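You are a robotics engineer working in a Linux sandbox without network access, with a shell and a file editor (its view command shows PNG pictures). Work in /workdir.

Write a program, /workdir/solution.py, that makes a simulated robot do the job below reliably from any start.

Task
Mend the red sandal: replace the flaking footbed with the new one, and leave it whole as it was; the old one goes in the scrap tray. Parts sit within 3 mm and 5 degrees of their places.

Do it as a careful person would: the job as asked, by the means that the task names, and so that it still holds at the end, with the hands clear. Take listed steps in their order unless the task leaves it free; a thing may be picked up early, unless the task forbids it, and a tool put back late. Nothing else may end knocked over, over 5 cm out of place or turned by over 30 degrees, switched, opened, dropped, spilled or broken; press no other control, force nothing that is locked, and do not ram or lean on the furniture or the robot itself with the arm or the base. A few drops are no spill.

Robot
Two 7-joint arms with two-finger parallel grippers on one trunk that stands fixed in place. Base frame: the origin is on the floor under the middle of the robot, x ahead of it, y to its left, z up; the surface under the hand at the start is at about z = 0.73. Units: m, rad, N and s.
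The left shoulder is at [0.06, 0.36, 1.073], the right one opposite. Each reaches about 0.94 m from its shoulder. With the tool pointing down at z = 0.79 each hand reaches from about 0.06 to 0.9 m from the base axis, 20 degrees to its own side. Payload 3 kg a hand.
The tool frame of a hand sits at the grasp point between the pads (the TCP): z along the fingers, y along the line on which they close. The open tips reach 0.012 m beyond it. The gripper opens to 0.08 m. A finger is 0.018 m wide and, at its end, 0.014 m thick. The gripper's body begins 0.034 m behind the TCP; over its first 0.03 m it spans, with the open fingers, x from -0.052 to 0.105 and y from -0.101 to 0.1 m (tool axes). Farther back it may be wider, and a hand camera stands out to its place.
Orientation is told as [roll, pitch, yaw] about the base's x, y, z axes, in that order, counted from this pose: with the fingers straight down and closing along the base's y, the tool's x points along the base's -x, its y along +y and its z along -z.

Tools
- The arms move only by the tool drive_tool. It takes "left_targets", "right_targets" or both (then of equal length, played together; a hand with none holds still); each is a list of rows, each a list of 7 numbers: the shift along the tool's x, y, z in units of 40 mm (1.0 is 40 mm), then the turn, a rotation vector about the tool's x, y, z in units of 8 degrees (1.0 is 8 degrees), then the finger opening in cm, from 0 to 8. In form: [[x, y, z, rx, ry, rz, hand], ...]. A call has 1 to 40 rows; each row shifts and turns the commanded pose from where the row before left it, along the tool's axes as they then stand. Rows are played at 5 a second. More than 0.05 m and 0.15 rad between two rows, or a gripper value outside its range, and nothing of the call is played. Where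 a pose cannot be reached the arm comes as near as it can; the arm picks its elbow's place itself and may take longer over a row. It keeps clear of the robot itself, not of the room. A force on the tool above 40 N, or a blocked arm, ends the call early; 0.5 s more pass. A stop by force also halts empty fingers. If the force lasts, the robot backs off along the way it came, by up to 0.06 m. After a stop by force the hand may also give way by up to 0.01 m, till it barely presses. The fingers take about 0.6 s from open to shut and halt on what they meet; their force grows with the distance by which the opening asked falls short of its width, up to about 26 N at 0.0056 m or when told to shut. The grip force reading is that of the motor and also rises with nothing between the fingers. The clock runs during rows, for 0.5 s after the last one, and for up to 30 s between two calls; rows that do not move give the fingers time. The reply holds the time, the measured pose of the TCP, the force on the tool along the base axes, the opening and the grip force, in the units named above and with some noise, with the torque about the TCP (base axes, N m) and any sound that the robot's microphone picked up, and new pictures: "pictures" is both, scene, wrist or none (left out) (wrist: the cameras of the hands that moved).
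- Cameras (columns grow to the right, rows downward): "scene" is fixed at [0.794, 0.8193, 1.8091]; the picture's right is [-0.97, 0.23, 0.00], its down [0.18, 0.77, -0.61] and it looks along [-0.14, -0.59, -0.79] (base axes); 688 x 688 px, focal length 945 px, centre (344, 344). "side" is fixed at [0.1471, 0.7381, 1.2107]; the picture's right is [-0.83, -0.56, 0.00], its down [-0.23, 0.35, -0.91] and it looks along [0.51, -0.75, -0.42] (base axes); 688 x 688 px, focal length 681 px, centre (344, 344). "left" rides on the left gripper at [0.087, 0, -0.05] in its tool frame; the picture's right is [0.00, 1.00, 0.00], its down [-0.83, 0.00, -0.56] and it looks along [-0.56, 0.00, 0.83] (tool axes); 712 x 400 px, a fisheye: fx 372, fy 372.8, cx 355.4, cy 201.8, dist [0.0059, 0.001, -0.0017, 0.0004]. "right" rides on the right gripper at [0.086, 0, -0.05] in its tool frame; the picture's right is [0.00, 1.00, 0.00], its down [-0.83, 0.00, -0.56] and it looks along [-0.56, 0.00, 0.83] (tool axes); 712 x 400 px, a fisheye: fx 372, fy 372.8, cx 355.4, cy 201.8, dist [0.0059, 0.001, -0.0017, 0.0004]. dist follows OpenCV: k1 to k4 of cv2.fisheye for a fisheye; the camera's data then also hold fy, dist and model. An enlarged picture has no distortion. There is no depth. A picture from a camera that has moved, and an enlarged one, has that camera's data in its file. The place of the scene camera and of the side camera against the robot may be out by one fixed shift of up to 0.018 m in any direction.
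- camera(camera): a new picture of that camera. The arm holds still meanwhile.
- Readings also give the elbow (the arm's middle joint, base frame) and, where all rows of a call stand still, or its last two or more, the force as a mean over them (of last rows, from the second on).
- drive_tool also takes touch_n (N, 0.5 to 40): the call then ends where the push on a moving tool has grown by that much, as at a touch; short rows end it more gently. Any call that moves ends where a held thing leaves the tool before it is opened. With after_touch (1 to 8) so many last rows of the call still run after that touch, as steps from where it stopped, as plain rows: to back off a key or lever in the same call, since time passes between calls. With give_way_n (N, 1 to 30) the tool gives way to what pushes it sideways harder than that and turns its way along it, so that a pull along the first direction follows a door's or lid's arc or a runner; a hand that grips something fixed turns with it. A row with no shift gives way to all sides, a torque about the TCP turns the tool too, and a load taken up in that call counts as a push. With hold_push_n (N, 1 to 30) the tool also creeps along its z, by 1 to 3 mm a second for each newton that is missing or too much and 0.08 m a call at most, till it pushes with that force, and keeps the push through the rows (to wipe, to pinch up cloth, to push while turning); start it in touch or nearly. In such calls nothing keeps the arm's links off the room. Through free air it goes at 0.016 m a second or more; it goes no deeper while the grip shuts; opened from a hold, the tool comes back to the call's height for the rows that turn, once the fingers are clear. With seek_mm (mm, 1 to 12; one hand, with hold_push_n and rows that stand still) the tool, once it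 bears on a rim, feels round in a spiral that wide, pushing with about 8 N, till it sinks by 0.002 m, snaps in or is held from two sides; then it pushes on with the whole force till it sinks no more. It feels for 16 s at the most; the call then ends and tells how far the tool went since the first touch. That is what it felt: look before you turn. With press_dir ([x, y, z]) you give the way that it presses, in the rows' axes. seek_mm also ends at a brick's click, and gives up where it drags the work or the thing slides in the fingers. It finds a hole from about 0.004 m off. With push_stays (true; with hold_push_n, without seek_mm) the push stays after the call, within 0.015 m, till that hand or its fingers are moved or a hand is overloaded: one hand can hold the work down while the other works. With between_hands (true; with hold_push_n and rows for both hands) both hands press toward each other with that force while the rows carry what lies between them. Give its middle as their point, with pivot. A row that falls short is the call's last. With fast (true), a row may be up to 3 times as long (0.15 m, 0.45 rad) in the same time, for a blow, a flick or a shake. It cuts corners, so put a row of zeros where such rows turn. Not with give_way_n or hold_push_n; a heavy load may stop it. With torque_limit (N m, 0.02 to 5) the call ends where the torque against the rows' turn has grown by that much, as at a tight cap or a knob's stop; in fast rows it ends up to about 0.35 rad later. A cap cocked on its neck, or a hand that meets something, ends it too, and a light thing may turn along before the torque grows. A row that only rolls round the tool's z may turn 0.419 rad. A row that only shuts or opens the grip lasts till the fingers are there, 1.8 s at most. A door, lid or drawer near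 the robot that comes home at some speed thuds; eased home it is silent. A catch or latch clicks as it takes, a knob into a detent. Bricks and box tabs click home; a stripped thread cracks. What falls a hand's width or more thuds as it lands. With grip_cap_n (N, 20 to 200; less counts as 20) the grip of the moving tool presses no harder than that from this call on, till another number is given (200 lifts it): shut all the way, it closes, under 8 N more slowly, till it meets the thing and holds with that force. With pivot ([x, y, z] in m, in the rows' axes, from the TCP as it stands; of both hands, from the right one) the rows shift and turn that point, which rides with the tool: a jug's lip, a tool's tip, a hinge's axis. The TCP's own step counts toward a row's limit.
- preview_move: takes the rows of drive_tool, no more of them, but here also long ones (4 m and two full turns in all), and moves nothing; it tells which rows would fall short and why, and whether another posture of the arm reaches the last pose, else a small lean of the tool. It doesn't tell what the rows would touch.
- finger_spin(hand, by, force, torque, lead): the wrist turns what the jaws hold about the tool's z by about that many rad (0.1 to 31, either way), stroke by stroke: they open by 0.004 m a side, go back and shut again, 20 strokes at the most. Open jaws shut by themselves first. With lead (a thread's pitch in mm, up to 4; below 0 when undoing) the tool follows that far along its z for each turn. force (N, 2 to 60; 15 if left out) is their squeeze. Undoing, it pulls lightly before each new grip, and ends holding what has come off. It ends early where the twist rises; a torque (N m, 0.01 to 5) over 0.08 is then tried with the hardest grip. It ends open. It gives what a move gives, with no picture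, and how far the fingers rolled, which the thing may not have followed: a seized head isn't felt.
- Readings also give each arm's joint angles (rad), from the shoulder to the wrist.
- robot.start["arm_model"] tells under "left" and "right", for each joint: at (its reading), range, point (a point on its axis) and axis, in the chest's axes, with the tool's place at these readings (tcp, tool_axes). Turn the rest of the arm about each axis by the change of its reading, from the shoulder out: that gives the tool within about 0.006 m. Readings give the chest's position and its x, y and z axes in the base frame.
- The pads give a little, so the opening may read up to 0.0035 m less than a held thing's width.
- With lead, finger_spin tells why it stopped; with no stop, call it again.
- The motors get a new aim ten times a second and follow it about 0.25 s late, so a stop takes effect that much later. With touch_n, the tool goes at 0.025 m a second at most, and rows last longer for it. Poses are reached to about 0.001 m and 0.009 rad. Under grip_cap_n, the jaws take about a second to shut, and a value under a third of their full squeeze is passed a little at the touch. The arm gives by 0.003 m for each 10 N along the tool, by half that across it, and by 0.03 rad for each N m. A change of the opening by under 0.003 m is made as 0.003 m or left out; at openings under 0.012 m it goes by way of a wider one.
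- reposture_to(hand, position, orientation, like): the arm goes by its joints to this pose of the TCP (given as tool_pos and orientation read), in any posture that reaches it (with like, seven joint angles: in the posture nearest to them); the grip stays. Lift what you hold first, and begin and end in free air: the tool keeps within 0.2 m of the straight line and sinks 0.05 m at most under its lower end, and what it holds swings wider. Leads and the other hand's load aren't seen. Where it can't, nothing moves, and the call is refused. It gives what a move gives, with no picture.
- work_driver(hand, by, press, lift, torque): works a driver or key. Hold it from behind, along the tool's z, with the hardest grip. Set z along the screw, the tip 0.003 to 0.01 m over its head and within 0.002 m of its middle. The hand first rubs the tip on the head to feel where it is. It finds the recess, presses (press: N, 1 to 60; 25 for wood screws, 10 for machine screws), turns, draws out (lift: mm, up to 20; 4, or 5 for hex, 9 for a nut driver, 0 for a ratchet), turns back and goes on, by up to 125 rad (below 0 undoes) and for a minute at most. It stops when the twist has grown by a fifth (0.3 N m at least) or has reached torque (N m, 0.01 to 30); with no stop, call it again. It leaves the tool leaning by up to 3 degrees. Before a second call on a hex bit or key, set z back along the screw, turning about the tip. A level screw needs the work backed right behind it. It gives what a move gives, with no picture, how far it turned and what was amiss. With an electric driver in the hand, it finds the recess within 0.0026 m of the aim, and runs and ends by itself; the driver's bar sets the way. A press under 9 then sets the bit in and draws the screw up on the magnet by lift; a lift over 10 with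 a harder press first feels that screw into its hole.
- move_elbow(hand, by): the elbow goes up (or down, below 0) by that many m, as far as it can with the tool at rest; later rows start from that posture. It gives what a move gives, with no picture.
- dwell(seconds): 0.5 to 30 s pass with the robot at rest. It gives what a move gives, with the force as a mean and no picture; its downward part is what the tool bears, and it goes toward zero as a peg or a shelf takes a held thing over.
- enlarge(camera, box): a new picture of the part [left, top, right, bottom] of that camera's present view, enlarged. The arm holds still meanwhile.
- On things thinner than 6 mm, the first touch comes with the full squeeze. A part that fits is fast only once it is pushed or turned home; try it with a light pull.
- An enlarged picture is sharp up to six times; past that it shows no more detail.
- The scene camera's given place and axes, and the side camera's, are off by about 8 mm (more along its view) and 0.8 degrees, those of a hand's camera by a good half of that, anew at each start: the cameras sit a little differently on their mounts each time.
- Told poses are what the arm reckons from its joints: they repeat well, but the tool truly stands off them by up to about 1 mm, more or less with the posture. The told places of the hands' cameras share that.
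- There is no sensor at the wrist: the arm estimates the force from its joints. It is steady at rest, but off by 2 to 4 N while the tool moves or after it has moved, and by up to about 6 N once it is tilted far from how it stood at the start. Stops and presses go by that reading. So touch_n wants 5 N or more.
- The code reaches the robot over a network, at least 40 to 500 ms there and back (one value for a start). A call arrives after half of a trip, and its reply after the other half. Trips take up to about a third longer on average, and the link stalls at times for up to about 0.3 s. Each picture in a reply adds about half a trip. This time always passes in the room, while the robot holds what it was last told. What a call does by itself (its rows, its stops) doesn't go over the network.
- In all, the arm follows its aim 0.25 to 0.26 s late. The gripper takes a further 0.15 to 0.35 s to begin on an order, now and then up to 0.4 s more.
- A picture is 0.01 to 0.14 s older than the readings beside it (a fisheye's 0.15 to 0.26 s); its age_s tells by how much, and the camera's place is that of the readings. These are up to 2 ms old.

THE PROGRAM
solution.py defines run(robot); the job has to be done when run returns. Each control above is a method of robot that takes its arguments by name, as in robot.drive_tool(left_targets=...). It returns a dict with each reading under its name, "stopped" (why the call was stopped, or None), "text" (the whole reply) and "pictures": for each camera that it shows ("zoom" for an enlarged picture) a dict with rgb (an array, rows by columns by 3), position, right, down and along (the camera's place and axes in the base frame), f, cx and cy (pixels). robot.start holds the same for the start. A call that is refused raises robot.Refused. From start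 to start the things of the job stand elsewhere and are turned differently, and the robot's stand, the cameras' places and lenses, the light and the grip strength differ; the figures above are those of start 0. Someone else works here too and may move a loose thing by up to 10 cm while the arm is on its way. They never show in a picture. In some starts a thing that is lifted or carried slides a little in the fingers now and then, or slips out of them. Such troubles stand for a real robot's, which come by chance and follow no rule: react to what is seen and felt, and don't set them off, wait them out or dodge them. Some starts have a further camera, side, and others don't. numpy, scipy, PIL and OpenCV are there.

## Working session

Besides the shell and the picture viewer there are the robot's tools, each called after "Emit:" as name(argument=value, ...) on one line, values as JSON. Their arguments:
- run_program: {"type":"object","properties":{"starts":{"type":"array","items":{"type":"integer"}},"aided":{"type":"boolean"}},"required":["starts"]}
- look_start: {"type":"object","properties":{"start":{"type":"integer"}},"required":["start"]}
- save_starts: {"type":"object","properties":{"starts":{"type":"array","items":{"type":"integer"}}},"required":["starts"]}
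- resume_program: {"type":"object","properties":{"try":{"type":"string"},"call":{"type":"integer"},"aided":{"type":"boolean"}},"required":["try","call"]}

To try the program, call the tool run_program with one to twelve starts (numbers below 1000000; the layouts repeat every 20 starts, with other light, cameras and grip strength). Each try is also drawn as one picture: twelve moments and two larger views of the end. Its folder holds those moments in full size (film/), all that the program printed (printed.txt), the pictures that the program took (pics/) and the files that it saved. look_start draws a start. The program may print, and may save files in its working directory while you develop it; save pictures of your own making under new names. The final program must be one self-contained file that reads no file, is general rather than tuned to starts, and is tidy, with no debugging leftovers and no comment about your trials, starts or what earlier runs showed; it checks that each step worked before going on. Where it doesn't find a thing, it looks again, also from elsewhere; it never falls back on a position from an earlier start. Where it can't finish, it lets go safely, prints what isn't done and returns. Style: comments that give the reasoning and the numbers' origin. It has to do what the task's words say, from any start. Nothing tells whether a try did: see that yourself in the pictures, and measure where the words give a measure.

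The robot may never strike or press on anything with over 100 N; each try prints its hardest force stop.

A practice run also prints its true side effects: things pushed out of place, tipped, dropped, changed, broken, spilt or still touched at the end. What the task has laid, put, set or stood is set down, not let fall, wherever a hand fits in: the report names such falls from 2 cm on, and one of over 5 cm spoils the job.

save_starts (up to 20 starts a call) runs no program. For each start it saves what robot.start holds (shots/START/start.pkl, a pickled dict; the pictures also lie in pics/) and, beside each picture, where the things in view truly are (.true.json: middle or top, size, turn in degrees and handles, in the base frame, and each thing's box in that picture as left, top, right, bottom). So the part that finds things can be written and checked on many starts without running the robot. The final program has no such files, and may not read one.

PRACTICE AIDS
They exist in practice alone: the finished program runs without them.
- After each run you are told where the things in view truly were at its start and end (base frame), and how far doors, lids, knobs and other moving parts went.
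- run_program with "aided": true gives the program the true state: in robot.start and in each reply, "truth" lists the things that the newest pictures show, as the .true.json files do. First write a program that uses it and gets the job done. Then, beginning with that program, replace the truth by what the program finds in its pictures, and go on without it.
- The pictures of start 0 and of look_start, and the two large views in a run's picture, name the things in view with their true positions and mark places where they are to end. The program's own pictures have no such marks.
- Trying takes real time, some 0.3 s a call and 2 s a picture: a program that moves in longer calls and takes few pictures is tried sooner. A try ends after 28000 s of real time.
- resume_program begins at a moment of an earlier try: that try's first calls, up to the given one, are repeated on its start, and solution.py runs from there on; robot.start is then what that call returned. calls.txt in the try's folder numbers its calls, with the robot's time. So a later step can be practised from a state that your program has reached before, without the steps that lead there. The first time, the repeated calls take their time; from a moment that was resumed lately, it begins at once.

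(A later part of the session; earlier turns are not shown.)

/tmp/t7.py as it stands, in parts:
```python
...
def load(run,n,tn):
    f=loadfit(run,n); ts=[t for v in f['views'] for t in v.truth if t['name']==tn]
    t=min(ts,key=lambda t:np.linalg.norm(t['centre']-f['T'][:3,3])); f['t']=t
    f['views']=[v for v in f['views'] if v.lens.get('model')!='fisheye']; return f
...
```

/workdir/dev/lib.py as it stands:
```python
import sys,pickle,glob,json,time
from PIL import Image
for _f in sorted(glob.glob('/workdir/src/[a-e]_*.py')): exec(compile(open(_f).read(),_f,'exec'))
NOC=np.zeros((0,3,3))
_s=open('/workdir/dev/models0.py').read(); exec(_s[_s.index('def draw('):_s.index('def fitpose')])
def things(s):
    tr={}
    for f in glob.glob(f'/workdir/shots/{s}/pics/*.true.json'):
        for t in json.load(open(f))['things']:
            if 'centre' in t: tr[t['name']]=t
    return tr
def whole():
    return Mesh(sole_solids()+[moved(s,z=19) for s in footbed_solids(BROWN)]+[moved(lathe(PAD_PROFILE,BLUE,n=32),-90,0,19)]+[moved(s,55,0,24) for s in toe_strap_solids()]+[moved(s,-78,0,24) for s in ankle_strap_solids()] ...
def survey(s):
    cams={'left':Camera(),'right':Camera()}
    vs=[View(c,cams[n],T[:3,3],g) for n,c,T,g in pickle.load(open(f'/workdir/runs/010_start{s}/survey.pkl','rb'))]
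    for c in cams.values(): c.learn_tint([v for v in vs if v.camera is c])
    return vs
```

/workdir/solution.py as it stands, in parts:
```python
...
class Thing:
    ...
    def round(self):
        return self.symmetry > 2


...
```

Emit:
run_program(starts=[102,109,112,113,114,115,116,117,118,119,100,103])

```text
start 102: the program ran to its end; ended at 876 s after 503 calls; force stops 0; side effects: none; picture: runs/027_start102/film.png
truly, at the start (base frame, m): red sandal sole middle [0.614, 0.106, 0.747], turned -121.0 degrees; new footbed middle [0.672, 0.34, 0.748], turned 0.0 degrees; heel pad middle [0.661, 0.184, 0.757], turned -121.0 degrees; toe strap middle [0.586, 0.059, 0.775], turned -121.0 degrees; ankle strap middle [0.654, 0.173, 0.786], turned -121.0 degrees; brass cap middle [0.536, 0.089, 0.763], turned -121.0 degrees; brass cap middle [0.636, 0.029, 0.763], turned -121.0 degrees; brass cap middle [0.603, 0.183, 0.763], turned -121.0 degrees; brass cap middle [0.687, 0.133, 0.763], turned -121.0 degrees; flaking footbed middle [0.614, 0.106, 0.751], turned -121.0 degrees; scrap tray top [0.581, -0.23, 0.734], turned -78.0 degrees; scrap tray middle [0.581, -0.23, 0.745], turned -78.0 degrees; leaflet middle [0.909, 0.026, 0.863], turned -94.0 degrees
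truly, at the end (base frame, m): red sandal sole middle [0.611, 0.107, 0.747], turned -119.0 degrees; new footbed middle [0.611, 0.107, 0.751], turned -119.0 degrees; heel pad middle [0.654, 0.186, 0.757], turned -130.0 degrees; toe strap middle [0.585, 0.059, 0.775], turned -120.0 degrees; ankle strap middle [0.649, 0.175, 0.786], turned -119.0 degrees; brass cap middle [0.534, 0.087, 0.763], turned -118.0 degrees; brass cap middle [0.635, 0.031, 0.763], turned -120.0 degrees; brass cap middle [0.598, 0.183, 0.763], turned -119.0 degrees; brass cap middle [0.683, 0.135, 0.763], turned -119.0 degrees; flaking footbed middle [0.581, -0.231, 0.736], turned 12.0 degrees; scrap tray top [0.581, -0.23, 0.734], turned -78.0 degrees; scrap tray middle [0.581, -0.23, 0.745], turned -78.0 degrees
Setback: the ankle strap is not where it was.
Done.

start 109: the program ran to its end; ended at 771 s after 506 calls; force stops 0; side effects: none; picture: runs/027_start109/film.png
truly, at the start (base frame, m): red sandal sole middle [0.554, 0.012, 0.747], turned -55.0 degrees; new footbed middle [0.672, 0.24, 0.748], turned 0.0 degrees; heel pad middle [0.502, 0.086, 0.757], turned -55.0 degrees; toe strap middle [0.586, -0.032, 0.775], turned -55.0 degrees; ankle strap middle [0.509, 0.076, 0.786], turned -55.0 degrees; brass cap middle [0.538, -0.066, 0.763], turned -55.0 degrees; brass cap middle [0.633, 0.001, 0.763], turned -55.0 degrees; brass cap middle [0.479, 0.033, 0.763], turned -55.0 degrees; brass cap middle [0.559, 0.09, 0.763], turned -55.0 degrees; flaking footbed middle [0.554, 0.012, 0.751], turned -55.0 degrees; scrap tray top [0.614, -0.335, 0.734], turned -103.0 degrees; scrap tray middle [0.614, -0.335, 0.745], turned -103.0 degrees
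truly, at the end (base frame, m): red sandal sole middle [0.553, 0.011, 0.747], turned -53.0 degrees; new footbed middle [0.553, 0.011, 0.751], turned -53.0 degrees; heel pad middle [0.499, 0.082, 0.757], turned -55.0 degrees; toe strap middle [0.586, -0.033, 0.775], turned -54.0 degrees; ankle strap middle [0.506, 0.073, 0.786], turned -53.0 degrees; brass cap middle [0.539, -0.068, 0.763], turned -53.0 degrees; brass cap middle [0.632, 0.002, 0.763], turned -38.0 degrees; brass cap middle [0.478, 0.03, 0.763], turned -69.0 degrees; brass cap middle [0.556, 0.089, 0.763], turned -52.0 degrees; flaking footbed middle [0.614, -0.335, 0.736], turned -13.0 degrees; scrap tray top [0.614, -0.335, 0.734], turned -103.0 degrees; scrap tray middle [0.614, -0.335, 0.745], turned -103.0 degrees
Setback: the fingers missed the left front cap.
Done.

start 112: the program ran to its end; ended at 797 s after 469 calls; force stops 0; side effects: none; picture: runs/027_start112/film.png
truly, at the start (base frame, m): red sandal sole middle [0.612, 0.008, 0.747], turned -124.0 degrees; new footbed middle [0.622, 0.29, 0.748], turned 0.0 degrees; heel pad middle [0.662, 0.083, 0.757], turned -124.0 degrees; toe strap middle [0.581, -0.038, 0.775], turned -124.0 degrees; ankle strap middle [0.656, 0.073, 0.786], turned -124.0 degrees; brass cap middle [0.533, -0.005, 0.763], turned -124.0 degrees; brass cap middle [0.63, -0.07, 0.763], turned -124.0 degrees; brass cap middle [0.605, 0.085, 0.763], turned -124.0 degrees; brass cap middle [0.686, 0.03, 0.763], turned -124.0 degrees; flaking footbed middle [0.612, 0.008, 0.751], turned -124.0 degrees; scrap tray top [0.585, -0.301, 0.734], turned -105.0 degrees; scrap tray middle [0.585, -0.301, 0.745], turned -105.0 degrees; leaflet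 middle [0.88, 0.05, 0.863], turned -89.0 degrees
truly, at the end (base frame, m): red sandal sole middle [0.61, 0.009, 0.747], turned -123.0 degrees; new footbed middle [0.61, 0.009, 0.751], turned -123.0 degrees; heel pad middle [0.659, 0.085, 0.757], turned -129.0 degrees; toe strap middle [0.58, -0.037, 0.775], turned -123.0 degrees; ankle strap middle [0.653, 0.074, 0.786], turned -123.0 degrees; brass cap middle [0.532, -0.005, 0.763], turned -123.0 degrees; brass cap middle [0.629, -0.068, 0.763], turned -123.0 degrees; brass cap middle [0.602, 0.087, 0.763], turned -123.0 degrees; brass cap middle [0.684, 0.033, 0.763], turned -122.0 degrees; flaking footbed middle [0.583, -0.298, 0.736], turned -15.0 degrees; scrap tray top [0.585, -0.301, 0.734], turned -105.0 degrees; scrap tray middle [0.585, -0.301, 0.745], turned -105.0 degrees
Done.

start 113: the program ran to its end; ended at 970 s after 537 calls; force stops 0; side effects: none; picture: runs/027_start113/film.png
truly, at the start (base frame, m): red sandal sole middle [0.667, 0.031, 0.747], turned -61.0 degrees; new footbed middle [0.722, 0.29, 0.748], turned 0.0 degrees; heel pad middle [0.623, 0.109, 0.757], turned -61.0 degrees; toe strap middle [0.693, -0.017, 0.775], turned -61.0 degrees; ankle strap middle [0.629, 0.099, 0.786], turned -61.0 degrees; brass cap middle [0.642, -0.046, 0.763], turned -61.0 degrees; brass cap middle [0.744, 0.011, 0.763], turned -61.0 degrees; brass cap middle [0.594, 0.059, 0.763], turned -61.0 degrees; brass cap middle [0.68, 0.107, 0.763], turned -61.0 degrees; flaking footbed middle [0.666, 0.031, 0.751], turned -61.0 degrees; scrap tray top [0.644, -0.256, 0.734], turned -99.0 degrees; scrap tray middle [0.644, -0.256, 0.745], turned -99.0 degrees
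truly, at the end (base frame, m): red sandal sole middle [0.664, 0.029, 0.747], turned -60.0 degrees; new footbed middle [0.663, 0.03, 0.751], turned -60.0 degrees; heel pad middle [0.618, 0.107, 0.757], turned -56.0 degrees; toe strap middle [0.691, -0.018, 0.775], turned -61.0 degrees; ankle strap middle [0.625, 0.097, 0.786], turned -60.0 degrees; brass cap middle [0.64, -0.047, 0.763], turned -60.0 degrees; brass cap middle [0.741, 0.01, 0.763], turned -61.0 degrees; brass cap middle [0.592, 0.057, 0.763], turned -61.0 degrees; brass cap middle [0.677, 0.106, 0.763], turned -34.0 degrees; flaking footbed middle [0.643, -0.254, 0.736], turned -10.0 degrees; scrap tray top [0.644, -0.256, 0.734], turned -99.0 degrees; scrap tray middle [0.644, -0.256, 0.745], turned -99.0 degrees
Setback: the left hand was stopped (stopped in row 6 (left hand): the held thing left the tool; the commanded pose is now the measured one).
Setback: the old footbed did not come up.
Done.

start 114: the program ran to its end; ended at 747 s after 470 calls; force stops 0; side effects: none; picture: runs/027_start114/film.png
truly, at the start (base frame, m): red sandal sole middle [0.728, 0.056, 0.747], turned -141.0 degrees; new footbed middle [0.722, 0.29, 0.748], turned 0.0 degrees; heel pad middle [0.798, 0.113, 0.757], turned -141.0 degrees; toe strap middle [0.685, 0.022, 0.775], turned -141.0 degrees; ankle strap middle [0.788, 0.105, 0.786], turned -141.0 degrees; brass cap middle [0.649, 0.067, 0.763], turned -141.0 degrees; brass cap middle [0.721, -0.023, 0.763], turned -141.0 degrees; brass cap middle [0.744, 0.132, 0.763], turned -141.0 degrees; brass cap middle [0.805, 0.056, 0.763], turned -141.0 degrees; flaking footbed middle [0.728, 0.056, 0.751], turned -141.0 degrees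; scrap tray top [0.668, -0.255, 0.734], turned -71.0 degrees; scrap tray middle [0.668, -0.255, 0.745], turned -71.0 degrees
truly, at the end (base frame, m): red sandal sole middle [0.725, 0.06, 0.747], turned -139.0 degrees; new footbed middle [0.725, 0.061, 0.751], turned -139.0 degrees; heel pad middle [0.792, 0.12, 0.757], turned -150.0 degrees; toe strap middle [0.684, 0.024, 0.775], turned -140.0 degrees; ankle strap middle [0.783, 0.112, 0.786], turned -139.0 degrees; brass cap middle [0.645, 0.068, 0.763], turned -138.0 degrees; brass cap middle [0.721, -0.02, 0.763], turned -139.0 degrees; brass cap middle [0.738, 0.136, 0.763], turned -138.0 degrees; brass cap middle [0.802, 0.062, 0.763], turned -139.0 degrees; flaking footbed middle [0.667, -0.256, 0.736], turned 17.0 degrees; scrap tray top [0.668, -0.255, 0.734], turned -71.0 degrees; scrap tray middle [0.668, -0.255, 0.745], turned -71.0 degrees
Done.

start 115: the program ran to its end; ended at 724 s after 465 calls; force stops 0; side effects: none; picture: runs/027_start115/film.png
truly, at the start (base frame, m): red sandal sole middle [0.593, 0.087, 0.747], turned -160.0 degrees; new footbed middle [0.722, 0.29, 0.748], turned 0.0 degrees; heel pad middle [0.678, 0.118, 0.757], turned -160.0 degrees; toe strap middle [0.542, 0.068, 0.775], turned -160.0 degrees; ankle strap middle [0.667, 0.114, 0.786], turned -160.0 degrees; brass cap middle [0.522, 0.122, 0.763], turned -160.0 degrees; brass cap middle [0.562, 0.013, 0.763], turned -160.0 degrees; brass cap middle [0.633, 0.154, 0.763], turned -160.0 degrees; brass cap middle [0.667, 0.062, 0.763], turned -160.0 degrees; flaking footbed middle [0.594, 0.087, 0.751], turned -160.0 degrees; scrap tray top [0.668, -0.281, 0.734], turned -76.0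 degrees; scrap tray middle [0.668, -0.281, 0.745], turned -76.0 degrees
truly, at the end (base frame, m): red sandal sole middle [0.592, 0.088, 0.747], turned -158.0 degrees; new footbed middle [0.592, 0.088, 0.751], turned -158.0 degrees; heel pad middle [0.675, 0.122, 0.757], turned -169.0 degrees; toe strap middle [0.541, 0.068, 0.775], turned -159.0 degrees; ankle strap middle [0.665, 0.117, 0.786], turned -158.0 degrees; brass cap middle [0.52, 0.121, 0.763], turned -157.0 degrees; brass cap middle [0.563, 0.013, 0.763], turned -159.0 degrees; brass cap middle [0.63, 0.155, 0.763], turned -159.0 degrees; brass cap middle [0.666, 0.064, 0.763], turned -158.0 degrees; flaking footbed middle [0.666, -0.282, 0.736], turned 14.0 degrees; scrap tray top [0.668, -0.281, 0.734], turned -76.0 degrees; scrap tray middle [0.668, -0.281, 0.745], turned -76.0 degrees
Done.

start 116: the program ran to its end; ended at 763 s after 504 calls; force stops 0; side effects: none; picture: runs/027_start116/film.png
truly, at the start (base frame, m): red sandal sole middle [0.651, -0.013, 0.747], turned -72.0 degrees; new footbed middle [0.722, 0.24, 0.748], turned 0.0 degrees; heel pad middle [0.623, 0.073, 0.757], turned -72.0 degrees; toe strap middle [0.668, -0.065, 0.775], turned -72.0 degrees; ankle strap middle [0.627, 0.061, 0.786], turned -72.0 degrees; brass cap middle [0.613, -0.083, 0.763], turned -72.0 degrees; brass cap middle [0.723, -0.047, 0.763], turned -72.0 degrees; brass cap middle [0.586, 0.029, 0.763], turned -72.0 degrees; brass cap middle [0.679, 0.06, 0.763], turned -72.0 degrees; flaking footbed middle [0.651, -0.013, 0.751], turned -72.0 degrees; scrap tray top [0.732, -0.336, 0.734], turned -91.0 degrees; scrap tray middle [0.732, -0.336, 0.745], turned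 -91.0 degrees; leaflet middle [0.99, 0.049, 0.863], turned -93.0 degrees
truly, at the end (base frame, m): red sandal sole middle [0.65, -0.014, 0.747], turned -71.0 degrees; new footbed middle [0.65, -0.014, 0.751], turned -70.0 degrees; heel pad middle [0.619, 0.071, 0.757], turned -73.0 degrees; toe strap middle [0.669, -0.066, 0.775], turned -71.0 degrees; ankle strap middle [0.624, 0.059, 0.786], turned -70.0 degrees; brass cap middle [0.614, -0.085, 0.763], turned -71.0 degrees; brass cap middle [0.723, -0.046, 0.763], turned -52.0 degrees; brass cap middle [0.584, 0.026, 0.763], turned -70.0 degrees; brass cap middle [0.676, 0.059, 0.763], turned -70.0 degrees; flaking footbed middle [0.731, -0.336, 0.736], turned -2.0 degrees; scrap tray top [0.732, -0.336, 0.734], turned -91.0 degrees; scrap tray middle [0.732, -0.336, 0.745], turned -91.0 degrees
Setback: the left front cap is not where it was.
Done.

start 117: the program ran to its end; ended at 765 s after 479 calls; force stops 0; side effects: none; picture: runs/027_start117/film.png
truly, at the start (base frame, m): red sandal sole middle [0.534, 0.04, 0.747], turned -110.0 degrees; new footbed middle [0.622, 0.29, 0.748], turned 0.0 degrees; heel pad middle [0.564, 0.124, 0.757], turned -110.0 degrees; toe strap middle [0.515, -0.012, 0.775], turned -110.0 degrees; ankle strap middle [0.56, 0.113, 0.786], turned -110.0 degrees; brass cap middle [0.46, 0.008, 0.763], turned -110.0 degrees; brass cap middle [0.569, -0.032, 0.763], turned -110.0 degrees; brass cap middle [0.508, 0.113, 0.763], turned -110.0 degrees; brass cap middle [0.6, 0.08, 0.763], turned -110.0 degrees; flaking footbed middle [0.534, 0.04, 0.751], turned -110.0 degrees; scrap tray top [0.621, -0.309, 0.734], turned -84.0 degrees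; scrap tray middle [0.621, -0.309, 0.745], turned -84.0 degrees; leaflet middle [0.886, 0.068, 0.863], turned -87.0 degrees
truly, at the end (base frame, m): red sandal sole middle [0.532, 0.04, 0.747], turned -108.0 degrees; new footbed middle [0.531, 0.04, 0.751], turned -108.0 degrees; heel pad middle [0.559, 0.125, 0.757], turned -119.0 degrees; toe strap middle [0.515, -0.013, 0.775], turned -109.0 degrees; ankle strap middle [0.556, 0.114, 0.786], turned -108.0 degrees; brass cap middle [0.46, 0.006, 0.763], turned -108.0 degrees; brass cap middle [0.57, -0.031, 0.763], turned -109.0 degrees; brass cap middle [0.504, 0.112, 0.763], turned -109.0 degrees; brass cap middle [0.597, 0.081, 0.763], turned -108.0 degrees; flaking footbed middle [0.62, -0.31, 0.736], turned 5.0 degrees; scrap tray top [0.621, -0.309, 0.734], turned -84.0 degrees; scrap tray middle [0.621, -0.309, 0.745], turned -84.0 degrees
Done.

start 118: the program ran to its end; ended at 988 s after 531 calls; force stops 0; side effects: none; picture: runs/027_start118/film.png
truly, at the start (base frame, m): red sandal sole middle [0.529, 0.057, 0.747], turned -67.0 degrees; new footbed middle [0.622, 0.34, 0.748], turned 0.0 degrees; heel pad middle [0.493, 0.14, 0.757], turned -67.0 degrees; toe strap middle [0.55, 0.006, 0.775], turned -67.0 degrees; ankle strap middle [0.498, 0.128, 0.786], turned -67.0 degrees; brass cap middle [0.497, -0.017, 0.763], turned -67.0 degrees; brass cap middle [0.604, 0.029, 0.763], turned -67.0 degrees; brass cap middle [0.46, 0.093, 0.763], turned -67.0 degrees; brass cap middle [0.55, 0.131, 0.763], turned -67.0 degrees; flaking footbed middle [0.528, 0.057, 0.751], turned -67.0 degrees; scrap tray top [0.593, -0.258, 0.734], turned -110.0 degrees; scrap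 tray middle [0.593, -0.258, 0.745], turned -110.0 degrees; leaflet middle [0.885, 0.129, 0.863], turned -91.0 degrees
truly, at the end (base frame, m): red sandal sole middle [0.527, 0.056, 0.747], turned -65.0 degrees; new footbed middle [0.527, 0.055, 0.751], turned -65.0 degrees; heel pad middle [0.488, 0.136, 0.757], turned -74.0 degrees; toe strap middle [0.55, 0.006, 0.775], turned -66.0 degrees; ankle strap middle [0.493, 0.126, 0.786], turned -65.0 degrees; brass cap middle [0.497, -0.018, 0.763], turned -65.0 degrees; brass cap middle [0.602, 0.03, 0.763], turned -66.0 degrees; brass cap middle [0.457, 0.09, 0.763], turned -65.0 degrees; brass cap middle [0.546, 0.131, 0.763], turned -64.0 degrees; flaking footbed middle [0.594, -0.257, 0.736], turned -20.0 degrees; scrap tray top [0.593, -0.258, 0.734], turned -110.0 degrees; scrap tray middle [0.593, -0.258, 0.745], turned -110.0 degrees; leaflet middle [0.885, 0.129, 0.863], turned -91.0 degrees
Setback: the right hand was stopped (stopped in row 4 (right hand): the held thing left the tool; the commanded pose is now the measured one).
Setback: the fingers missed the ankle strap.
Done.

start 119: the program ran to its end; ended at 825 s after 534 calls; force stops 0; side effects: none; picture: runs/027_start119/film.png
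truly, at the start (base frame, m): red sandal sole middle [0.451, 0.081, 0.747], turned -110.0 degrees; new footbed middle [0.622, 0.34, 0.748], turned 0.0 degrees; heel pad middle [0.482, 0.165, 0.757], turned -110.0 degrees; toe strap middle [0.432, 0.029, 0.775], turned -110.0 degrees; ankle strap middle [0.478, 0.154, 0.786], turned -110.0 degrees; brass cap middle [0.378, 0.049, 0.763], turned -110.0 degrees; brass cap middle [0.487, 0.009, 0.763], turned -110.0 degrees; brass cap middle [0.426, 0.154, 0.763], turned -110.0 degrees; brass cap middle [0.518, 0.12, 0.763], turned -110.0 degrees; flaking footbed middle [0.451, 0.081, 0.751], turned -110.0 degrees; scrap tray top [0.617, -0.256, 0.734], turned -92.0 degrees; scrap tray middle [0.617, -0.256, 0.745], turned -92.0 degrees; leaflet middle [0.862, 0.083, 0.863], turned -88.0 degrees
truly, at the end (base frame, m): red sandal sole middle [0.45, 0.081, 0.747], turned -109.0 degrees; new footbed middle [0.449, 0.081, 0.751], turned -108.0 degrees; heel pad middle [0.477, 0.166, 0.757], turned -110.0 degrees; toe strap middle [0.432, 0.029, 0.775], turned -109.0 degrees; ankle strap middle [0.474, 0.155, 0.786], turned -108.0 degrees; brass cap middle [0.378, 0.048, 0.763], turned -108.0 degrees; brass cap middle [0.487, 0.01, 0.763], turned -108.0 degrees; brass cap middle [0.423, 0.154, 0.763], turned -82.0 degrees; brass cap middle [0.516, 0.122, 0.763], turned -108.0 degrees; flaking footbed middle [0.616, -0.257, 0.736], turned -3.0 degrees; scrap tray top [0.617, -0.256, 0.734], turned -92.0 degrees; scrap tray middle [0.617, -0.256, 0.745], turned -92.0 degrees; leaflet middle [0.862, 0.083, 0.863], turned -88.0 degrees
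Setback: the right rear cap missed its post.
Done.

start 100: the program ran to its end; ended at 936 s after 504 calls; force stops 0; side effects: none; picture: runs/027_start100/film.png
truly, at the start (base frame, m): red sandal sole middle [0.611, 0.072, 0.747], turned -92.0 degrees; new footbed middle [0.622, 0.34, 0.748], turned 0.0 degrees; heel pad middle [0.613, 0.162, 0.757], turned -92.0 degrees; toe strap middle [0.609, 0.017, 0.775], turned -92.0 degrees; ankle strap middle [0.613, 0.15, 0.786], turned -92.0 degrees; brass cap middle [0.551, 0.019, 0.763], turned -92.0 degrees; brass cap middle [0.667, 0.015, 0.763], turned -92.0 degrees; brass cap middle [0.563, 0.133, 0.763], turned -92.0 degrees; brass cap middle [0.661, 0.13, 0.763], turned -92.0 degrees; flaking footbed middle [0.611, 0.072, 0.751], turned -92.0 degrees; scrap tray top [0.584, -0.197, 0.734], turned -95.0 degrees; scrap tray middle [0.584, -0.197, 0.745], turned -95.0 degrees; leaflet middle [0.879, 0.112, 0.863], turned -88.0 degrees
truly, at the end (base frame, m): red sandal sole middle [0.608, 0.073, 0.747], turned -90.0 degrees; new footbed middle [0.608, 0.073, 0.751], turned -90.0 degrees; heel pad middle [0.608, 0.163, 0.757], turned -94.0 degrees; toe strap middle [0.608, 0.019, 0.775], turned -91.0 degrees; ankle strap middle [0.608, 0.151, 0.786], turned -90.0 degrees; brass cap middle [0.55, 0.019, 0.763], turned -90.0 degrees; brass cap middle [0.666, 0.018, 0.763], turned -90.0 degrees; brass cap middle [0.56, 0.134, 0.763], turned -91.0 degrees; brass cap middle [0.658, 0.133, 0.763], turned -90.0 degrees; flaking footbed middle [0.583, -0.195, 0.736], turned -5.0 degrees; scrap tray top [0.584, -0.197, 0.734], turned -95.0 degrees; scrap tray middle [0.584, -0.197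, 0.745], turned -95.0 degrees; leaflet middle [0.879, 0.112, 0.863], turned -88.0 degrees
Setback: the ankle strap is not where it was.
Done.

start 103: the program ran to its end; ended at 793 s after 453 calls; force stops 0; side effects: none; picture: runs/027_start103/film.png
truly, at the start (base frame, m): red sandal sole middle [0.671, 0.091, 0.747], turned -90.0 degrees; new footbed middle [0.672, 0.34, 0.748], turned 0.0 degrees; heel pad middle [0.671, 0.182, 0.757], turned -90.0 degrees; toe strap middle [0.671, 0.037, 0.775], turned -90.0 degrees; ankle strap middle [0.671, 0.169, 0.786], turned -90.0 degrees; brass cap middle [0.613, 0.036, 0.763], turned -90.0 degrees; brass cap middle [0.729, 0.037, 0.763], turned -90.0 degrees; brass cap middle [0.622, 0.151, 0.763], turned -90.0 degrees; brass cap middle [0.72, 0.152, 0.763], turned -90.0 degrees; flaking footbed middle [0.671, 0.092, 0.751], turned -90.0 degrees; scrap tray top [0.665, -0.249, 0.734], turned -79.0 degrees; scrap tray middle [0.665, -0.249, 0.745], turned -79.0 degrees; leaflet middle [0.936, 0.114, 0.863], turned -93.0 degrees
truly, at the end (base frame, m): red sandal sole middle [0.669, 0.09, 0.747], turned -88.0 degrees; new footbed middle [0.669, 0.091, 0.751], turned -88.0 degrees; heel pad middle [0.665, 0.181, 0.757], turned -99.0 degrees; toe strap middle [0.671, 0.036, 0.775], turned -89.0 degrees; ankle strap middle [0.665, 0.168, 0.786], turned -88.0 degrees; brass cap middle [0.612, 0.034, 0.763], turned -87.0 degrees; brass cap middle [0.728, 0.037, 0.763], turned -88.0 degrees; brass cap middle [0.618, 0.149, 0.763], turned -88.0 degrees; brass cap middle [0.716, 0.152, 0.763], turned -87.0 degrees; flaking footbed middle [0.663, -0.25, 0.736], turned 11.0 degrees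; scrap tray top [0.665, -0.249, 0.734], turned -79.0 degrees; scrap tray middle [0.665, -0.249, 0.745], turned -79.0 degrees
Done.
```

```bash
cd /workdir; cp solution.py /tmp/fallback_027.py; python3 - <<'E'
import pickle,glob,re,numpy as np
for r in sorted(glob.glob('runs/020_start*')):
    out=[];last=None
    fs=sorted(glob.glob(r+'/view*.pkl'),key=lambda f:int(re.findall(r'view(\d+)',f)[0]))
    for f in fs:
        tr=pickle.load(open(f,'rb'))['truth']
        p=[t for t in tr if t['name']=='heel pad']; s=[t for t in tr if t['name']=='red sandal sole']
        if p and s:
            v=(round(s[0]['yaw']),round((p[0]['yaw']-s[0]['yaw']+180)%360-180), round(p[0]['centre'][2],3))
            if v!=last: out.append(v)
            last=v
    print(r[9:],out)
E
cat shots/0/pics/*right.true.json 2>/dev/null | head -c 1500; ls shots | head -30
```

```text
start0 [(-92, 0, 0.757), (-1, -6, 0.757), (-1, -6, 0.75), (-1, -5, 0.737), (-1, -6, 0.779), (-1, -6, 0.757), (-2, -5, 0.757), (-1, -6, 0.757), (-2, -5, 0.757), (-89, -5, 0.757)]
start1 [(-103, 0, 0.757), (-1, -2, 0.757), (-1, -2, 0.749), (-1, -1, 0.737), (-1, -2, 0.779), (-1, -2, 0.757), (-2, -1, 0.757), (-1, -2, 0.757), (-1, -1, 0.757), (-100, 3, 0.757)]
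start10 [(-112, 0, 0.757), (-2, -4, 0.757), (-2, -3, 0.749), (-2, -3, 0.737), (-2, -3, 0.779), (-2, -3, 0.757), (-3, -3, 0.757), (-2, -4, 0.757), (-109, -1, 0.757)]
start11 [(-140, 0, 0.757), (-3, -2, 0.757), (-3, -3, 0.757), (-3, -3, 0.749), (-3, -2, 0.737), (-3, -2, 0.778), (-3, -4, 0.757), (-3, -3, 0.757), (-2, -4, 0.757), (-3, -3, 0.757), (-139, -1, 0.757)]
start2 [(-121, 0, 0.757), (-2, -9, 0.757), (-2, -8, 0.757), (-2, -8, 0.749), (-2, -7, 0.737), (-2, -7, 0.778), (-2, -7, 0.757), (-1, -7, 0.757), (-119, -11, 0.757)]
start3 [(-90, 0, 0.757), (-1, -3, 0.757), (-1, -3, 0.75), (-1, -3, 0.737), (-1, -3, 0.778), (-1, -5, 0.757), (-2, -5, 0.757), (-1, -5, 0.757), (-89, -1, 0.757)]
start4 [(-63, 0, 0.757), (0, 0, 0.757), (0, -1, 0.757), (-1, 0, 0.757), (-1, 0, 0.749), (-1, 0, 0.737), (-1, 0, 0.78), (-1, 0, 0.757), (0, -1, 0.757), (-1, 0, 0.757), (-62, 0, 0.757)]
start5 [(-55, 0, 0.757), (0, -1, 0.757), (0, -2, 0.757), (0, -1, 0.757), (1, -2, 0.757), (1, -2, 0.748), (1, -2, 0.737), (1, -3, 0.78), (1, -2, 0.757), (0, -1, 0.757), (0, -2, 0.757), (-1, -2, 0.757), (-55, -1, 0.757)]
start6 [(-95, 0, 0.757), (-1, -7, 0.757), (-1, -6, 0.757), (-1, -6, 0.75), (-1, -6, 0.737), (-1, -6, 0.779), (-1, -6, 0.757), (-94, -3, 0.757)]
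start7 [(-127, 0, 0.757), (-1, -2, 0.757), (-1, -2, 0.749), (-1, -2, 0.737), (-1, -3, 0.779), (-1, -3, 0.757), (-2, -3, 0.757), (-1, -3, 0.757), (-125, 3, 0.757)]
start8 [(-47, 0, 0.757), (-1, -3, 0.757), (-1, -2, 0.75), (-1, -2, 0.737), (-1, -2, 0.779), (-1, -2, 0.757), (0, -2, 0.757), (-1, -2, 0.757), (-45, -1, 0.757)]
start9 [(-55, 0, 0.757), (-1, -3, 0.757), (-1, -4, 0.746), (-1, -4, 0.737), (-1, -4, 0.779), (-1, -3, 0.757), (-2, -3, 0.757), (-1, -3, 0.757), (-2, -3, 0.757), (-53, -3, 0.757)]
{"time_s": 0.0, "things": [{"name": "red sandal sole", "centre": [0.611, 0.072, 0.747], "size": [0.245, 0.137, 0.034], "yaw": -92.0, "tilt": 0, "foot_top_z": [0.73, 0.764], "box": [494, 88, 680, 222]}, {"name": "new footbed", "centre": [0.622, 0.34, 0.748], "size": [0.245, 0.137, 0.005], "yaw": 0.0, "tilt": 0, "foot_top_z": [0.746, 0.751], "box": [684, 80, 778, 260]}, {"name": "heel pad", "centre": [0.613, 0.162, 0.757], "size": [0.036, 0.036, 0.015], "yaw": -92.0, "tilt": 0, "foot_top_z": [0.749, 0.764], "box": [655, 164, 682, 198]}, {"name": "toe strap", "centre": [0.609, 0.017, 0.775], "size": [0.038, 0.137, 0.041], "yaw": -92.0, "tilt": 0, "foot_top_z": [0.754, 0.795], "box": [537, 97, 613, 231]}, {"name": "ankle strap", "centre": [0.613, 0.15, 0.786], "size": [0.085, 0.119, 0.064], "yaw": -92.0, "tilt": 0, "foot_top_z": [0.754, 0.818], "box": [623, 122, 718, 243]}, {"name": "brass cap", "centre": [0.551, 0.019, 0.763], "size": [0.014, 0.014, 0.012], "yaw": -92.0, "tilt": 0, "foot_top_z": [0.757, 0.769], "box": [580, 108, 600, 128]}, {"name": "brass cap", "centre": [0.667, 0.015, 0.763], "size": [0.014, 0.014, 0.012], "yaw": -92.0, "tilt": 0, "foot_top_z": [0.757, 0.769], "box": [546, 220, 561, 234]}, {"name": "brass cap", "centre": [0.563, 0.133, 0.763], "size": [0.014, 0.014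, 0.012], "yaw": -92.0, "tilt": 0, "foot_top_z": [0.757, 0.769], "box": [662, 131, 678, 150]}, {"name": "brass cap", "centre": [0.661, 0.13, 0.763], "size": [0.014, 0.014, 0.012], "yaw": -92.0, "tilt0
1
10
11
12
13
14
15
16
17
18
19
2
3
4
5
6
7
8
9
```

```bash
cd /workdir; cat dev/show.py | head -30; grep -n "heel pad" runs/025_start9/spy.txt | head; ls runs/027_start102/pics | head -80 | tr '\n' ' '
```

```text
exec(open('/workdir/dev/lib.py').read())
_SC=Scene()
def meshof(k):
    if isinstance(k,tuple):
        _SC.seated=[_SC.parts[i] for i in k]; return _SC.assembly()
    return (_SC.parts+[_SC.tray])[k].mesh
def loadfit(run,n):
    d='/workdir/runs/'+run; f=pickle.load(open(f'{d}/fit{n}.pkl','rb')); vs=[]
    for i,mount,tint in f['views']:
        v=pickle.load(open(f'{d}/view{i}.pkl','rb')); c=Camera(); c.mount=mount; c.tint=tint
        vs.append(View(v['lens'],c,v['place'],v['gap'])); vs[-1].truth=v['truth']
    f['views']=vs; f['mesh']=meshof(f['mesh']); f['others']=[(meshof(k),T) for k,T in f['others']]
    return f
def picture(f,T=None,k=-1):
    v=f['views'][k]; T=f['T'] if T is None else T; sc=1.0 if v.rgb.shape[0]>500 else 2
    im=cv2.resize(v.rgb.astype(np.uint8),None,fx=sc,fy=sc,interpolation=cv2.INTER_CUBIC)
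    p=Probes(v,f['mesh'],inv(v.pose)@T,triangles_in(v,f['others']),most=3000)
    if len(p.uv):
        pl,stn=p.read(0.001); ok=(stn*np.exp(-0.5*(pl/(1.5*np.hypot(0.7*p.metres,0.00025))[:,None])**2)).max(1)
        for (a,b),q in zip(p.uv,ok): cv2.circle(im,(int(((a+.5)*sc-.5)*16),int(((b+.5)*sc-.5)*16)),24,(0,255,255) if q>0.3 else (255,0,255),-1,cv2.LINE_AA,4)
    cv2.putText(im,'%s %.2f'%(f['by'],f['sup']),(5,25),0,0.9,(255,255,0),2)
    return cv2.resize(im,(int(im.shape[1]*450/im.shape[0]),450),interpolation=cv2.INTER_AREA)
def rows(ims,W=1700):
    out=[];cur=[]
    for im in ims+[None]:
        if im is None or sum(i.shape[1] for i in cur)+im.shape[1]>W:
            r=np.hstack(cur); out.append(r); cur=[]
        cur.append(im)
    w=max(r.shape[1] for r in out)
    Image.fromarray(np.vstack([np.pad(r,((0,0),(0,w-r.shape[1]),(0,0))) for r in out])).save('/tmp/m.png')
105:[201 359s] set_aside ['the heel pad'] real 504
109:[211 377s]   fit 45 see_hold heel pad sup 0.58 moved [-0.6 -0.  -0. ] [ 0.1 -0.1  0.1] err [ 0.3 -0.1 -0. ] yaw -1/-4 tilt 0/0
110:[211 377s]   fit 46 see_hold heel pad sup 0.58 moved [-0.6 -0.  -0. ] [ 0.1 -0.1  0.1] err [ 0.3 -0.1  0. ] yaw -1/-4 tilt 0/0
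112:[216 384s]   fit 47 track heel pad sup 0.55 moved [-0.   0.1  0. ] [ 0. -0. -0.] err [-0.   0.1  1.1] yaw -1/-5 tilt 0/0
240:[322 587s] put_on ['the heel pad'] real 723
241:[327 594s]   fit 131 track heel pad sup 0.57 moved [-0.4  0.3 -0.2] [ 0. -0. -0.] err [-0.5  0.4  0.9] yaw -1/-4 tilt 0/0
244:[334 608s]   fit 132 see_hold heel pad sup 0.49 moved [-0.9  0.8  0. ] [-1.8  0.   0. ] err [-0.4 -0.   0. ] yaw -1/-5 tilt 2/3
245:[334 608s]   fit 133 see_hold heel pad sup 0.48 moved [-1.2  0.8  0.1] [-1.8 -0.1  0. ] err [-0.2 -0.  -0.1] yaw -1/-5 tilt 2/3
251:[343 620s]   fit 136 put_on heel pad sup 0.62 moved [-0.6  0.   0.3] [ 0.  -0.1 -0. ] err [-0.7  0.8  0.5] yaw -1/-5 tilt 0/0
000_left.json 000_left.png 000_right.json 000_right.png 000_scene.json 000_scene.png 000_side.json 000_side.png 002_left.json 002_left.png 004_left.json 004_left.png 007_left.json 007_left.png 009_right.json 009_right.png 011_right.json 011_right.png 014_right.json 014_right.png 020_left.json 020_left.png 025_left.json 025_left.png 030_left.json 030_left.png 037_right.json 037_right.png 042_right.json 042_right.png 047_right.json 047_right.png 052_right.json 052_right.png 061_right.json 061_right.png 068_left.json 068_left.png 098_left.json 098_left.png 099_zoom.json 099_zoom.png 104_left.json 104_left.png 105_zoom.json 105_zoom.png 108_left.json 108_left.png 136_left.json 136_left.png 137_zoom.json 137_zoom.png 141_left.json 141_left.png 142_zoom.json 142_zoom.png 148_right.json 148_right.png 176_right.json 176_right.png 177_zoom.json 177_zoom.png 181_right.json 181_right.png 182_zoom.json 182_zoom.png 186_right.json 186_right.png 207_right.json 207_right.png 208_zoom.json 208_zoom.png 212_right.json 212_right.png 213_zoom.json 213_zoom.png 222_left.json 222_left.png 229_left.json 229_left.png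 
```

```bash
cd /workdir; python3 dev/show.py 025_start9 47 131 136 45
```

```text
(no output)
```

View /tmp/m.png

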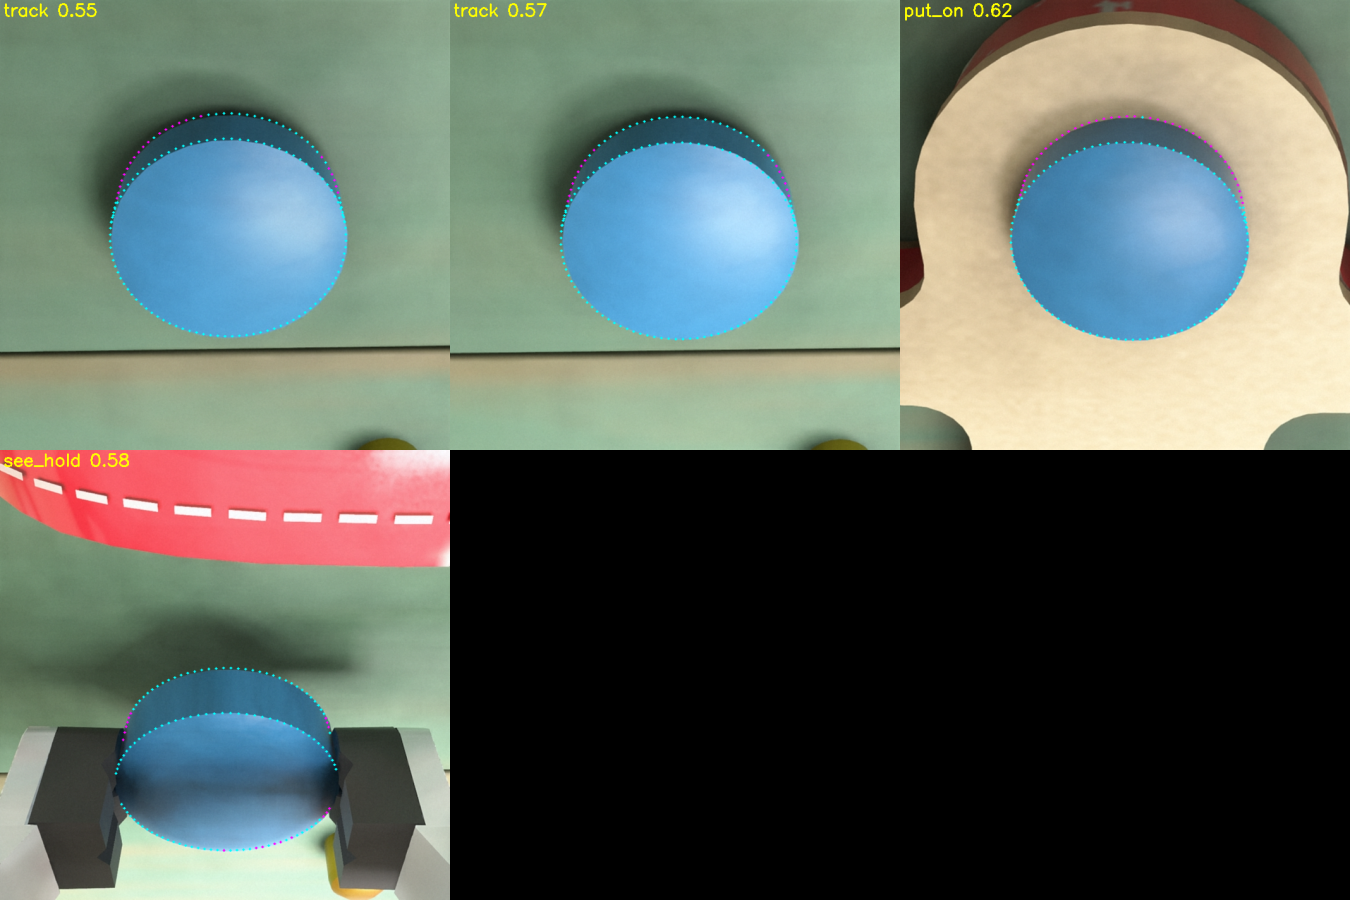

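```bash
cd /workdir; for s in 109 119 113 118; do echo $s; ls runs/027_start$s/pics | grep png | sed 's/.png//; s/_left/L/; s/_right/R/; s/_zoom/z/' | tr '\n' ' '; echo; done; head -3 runs/027_start109/calls.txt
```

```text
109
000L 000R 000_scene 000_side 002L 004L 007L 009R 011R 014R 020L 024L 028L 036R 039R 044R 048R 058R 065L 093L 094z 099L 100z 104L 127L 128z 133L 134z 143R 168R 169z 173R 174z 178R 203R 204z 208R 209z 212R 221R 225R 235L 242L 246L 250R 257R 258z 262R 263z 267R 274R 280R 284R 290L 296L 298L 307L 313R 314z 322R 323z 331R 332z 339L 346L 355L 360R 367R 376R 381R 382z 388R 389z 405R 406z 410R 411z 418R 419z 433R 434z 440L 441z 451L 452z 455L 456z 460L 461z 464L 465z 469L 470z 473L 474z 478L 479z 485L 486z 503L 504z 507L 508z 515L 516z 532L 533z 538R 548R 
119
000L 000R 000_scene 000_side 002L 004L 007L 009R 011R 014R 023L 026L 030L 038R 043R 047R 053R 062R 069L 096L 097z 101L 102z 107L 134L 135z 139L 140z 146R 170R 171z 175R 176z 181R 202R 203z 207R 208z 216L 223L 227L 236R 243R 248R 254L 261L 262z 266L 267z 272R 280R 286R 290R 296L 302L 304L 313L 318L 319z 329L 330z 338L 339z 347R 356R 365R 371L 377L 386L 390R 391z 399R 400z 415R 416z 420R 421z 428R 429z 438R 439z 443R 444z 450R 451z 455R 456z 459R 460z 463R 464z 467R 468z 471R 472z 478R 479z 486R 487z 502R 503z 510L 511z 517L 518z 533L 534z 537L 538z 546L 547z 561L 562z 568R 576R 
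113
000L 000R 000_scene 000_side 002L 004L 007L 010R 012R 015R 020L 025L 030L 037R 042R 047R 052R 062R 068L 102L 103z 106L 107z 111L 112z 116L 117z 120L 121z 124L 125z 131L 132z 140L 141z 145L 146z 152L 175L 176z 181L 182z 188R 213R 214z 218R 219z 223R 246R 247z 251R 252z 263L 270L 274L 280R 287R 291R 295R 301R 302z 306R 307z 310R 321R 324R 329R 332R 335R 338R 341R 344R 348R 352R 355R 359R 364R 370R 377R 381R 385L 391L 394L 399L 405R 406z 413R 414z 423R 424z 428R 435R 444R 448L 455L 461L 466R 467z 473R 474z 490R 491z 494R 495z 501R 502z 517R 518z 524L 525z 532L 533z 548L 549z 552L 553z 559L 560z 574L 575z 580L 587L 
118
000L 000R 000_scene 000_side 002L 005L 007L 010R 012R 015R 021L 025L 030L 038R 043R 048R 054R 063R 069L 097L 098z 103L 104z 107L 130L 131z 136L 137z 141R 168R 169z 174R 175z 179R 203R 204z 208R 209z 217L 223L 228L 235R 242R 246R 251L 257L 258z 262L 263z 269R 281R 284R 288R 294L 298L 301L 307R 313R 320R 324R 329L 339L 341L 349L 352L 353z 362L 363z 371L 372z 379R 386R 394R 402L 411L 414L 417L 427R 430R 433R 437R 443R 451R 457R 458z 465R 466z 481R 482z 487R 488z 494R 495z 509R 510z 519L 520z 528L 529z 543L 544z 549L 550z 556L 557z 569L 570z 574L 582L 
1 2.1 s drive_tool
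2 2.2 s camera
3 4.0 s drive_tool
```

```bash
cd /workdir; cat > dev/pp.py <<'E'
import sys,glob,cv2,numpy as np
from PIL import Image
run=sys.argv[1]; ims=[]
for n in sys.argv[2:]:
    f=glob.glob('/workdir/runs/%s/pics/%03d_*.png'%(run,int(n)))[0]
    im=np.array(Image.open(f).convert('RGB')); im=cv2.resize(im,(int(im.shape[1]*330/im.shape[0]),330),interpolation=cv2.INTER_AREA)
    cv2.putText(im,n,(5,25),0,0.9,(255,255,0),2); ims.append(im)
out=[];cur=[]
for im in ims+[None]:
    if im is None or sum(i.shape[1] for i in cur)+im.shape[1]>1600: out.append(np.hstack(cur)); cur=[]
    cur.append(im)
w=max(r.shape[1] for r in out)
Image.fromarray(np.vstack([np.pad(r,((0,0),(0,w-r.shape[1]),(0,0))) for r in out])).save('/tmp/m.png')
E
python3 dev/pp.py 027_start109 134 440 441 451 452 456 479 486; sed -n '438,452p' runs/027_start109/calls.txt | tr '\n' ';'
```

```text
438 674.6 s drive_tool;439 675.8 s drive_tool;440 678.4 s drive_tool;441 681.4 s drive_tool;442 681.5 s camera;443 681.7 s enlarge;444 683.5 s drive_tool;445 684.5 s drive_tool;446 685.6 s drive_tool;447 686.6 s drive_tool;448 688.8 s drive_tool;449 689.8 s drive_tool;450 690.8 s drive_tool;451 691.8 s drive_tool;452 692.8 s drive_tool;
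```

View /tmp/m.png

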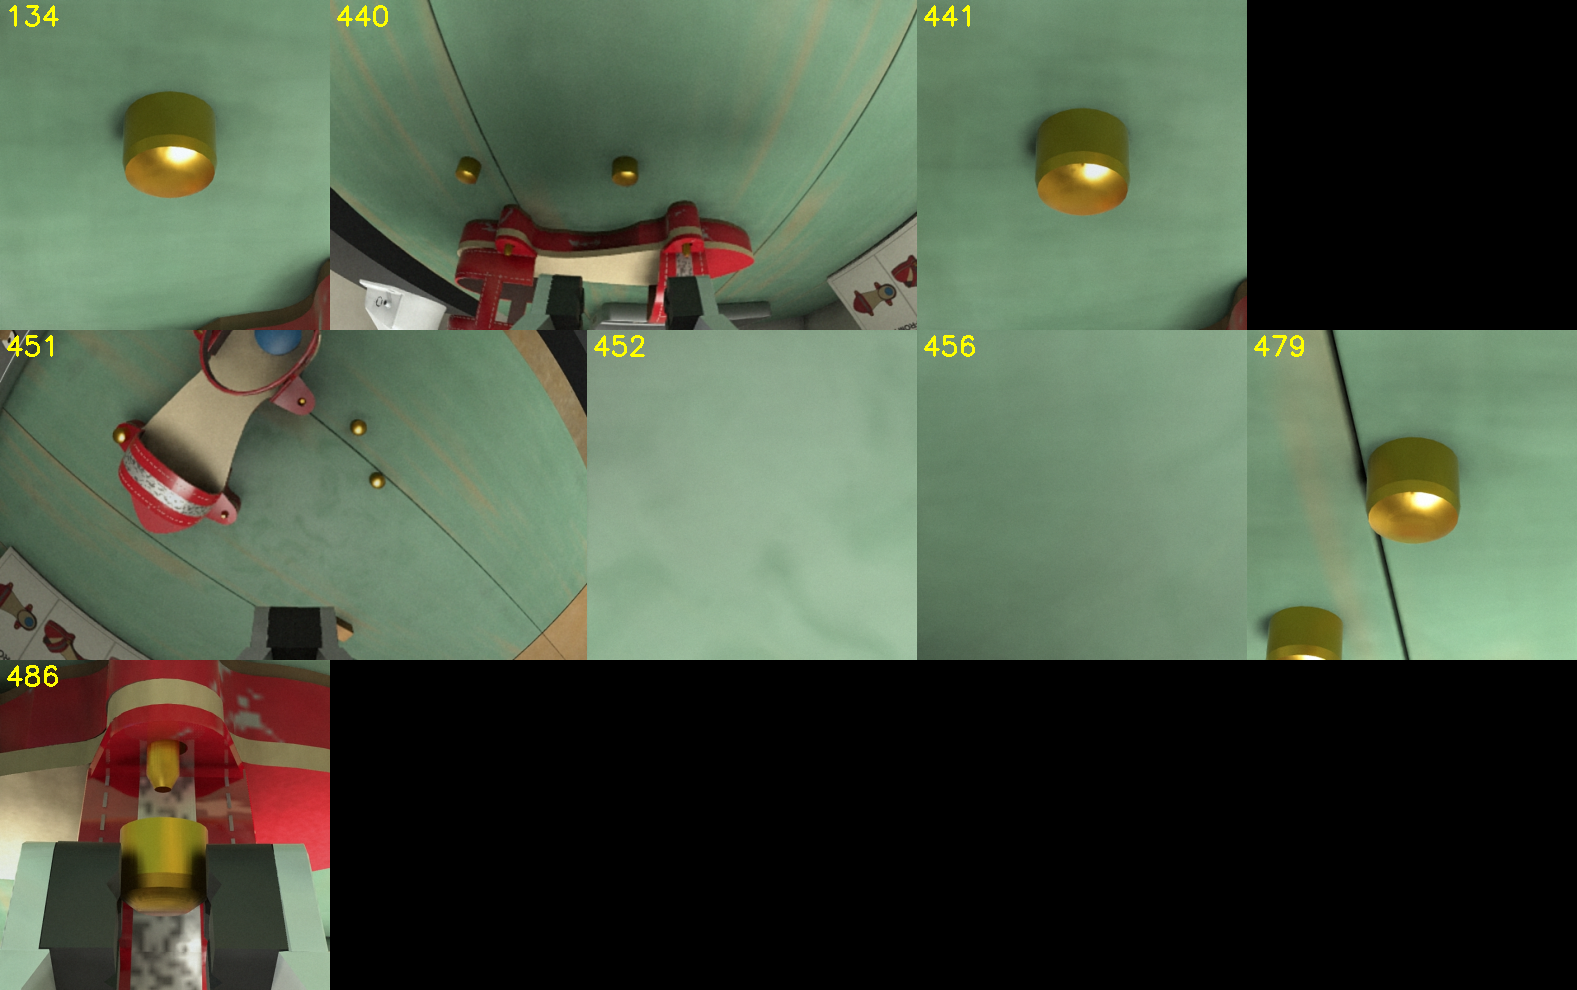

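```bash
cd /workdir; python3 dev/pp.py 027_start119 421 428 429 438 439 444 479 487 503; cp /tmp/m.png /tmp/m1.png;  python3 dev/pp.py 027_start113 68 102 103 107 117 132 141 146 310 321; cp /tmp/m.png /tmp/m2.png; python3 dev/pp.py 027_start118 402 411 414 417 427 430 433 437
```

```text
(no output)
```

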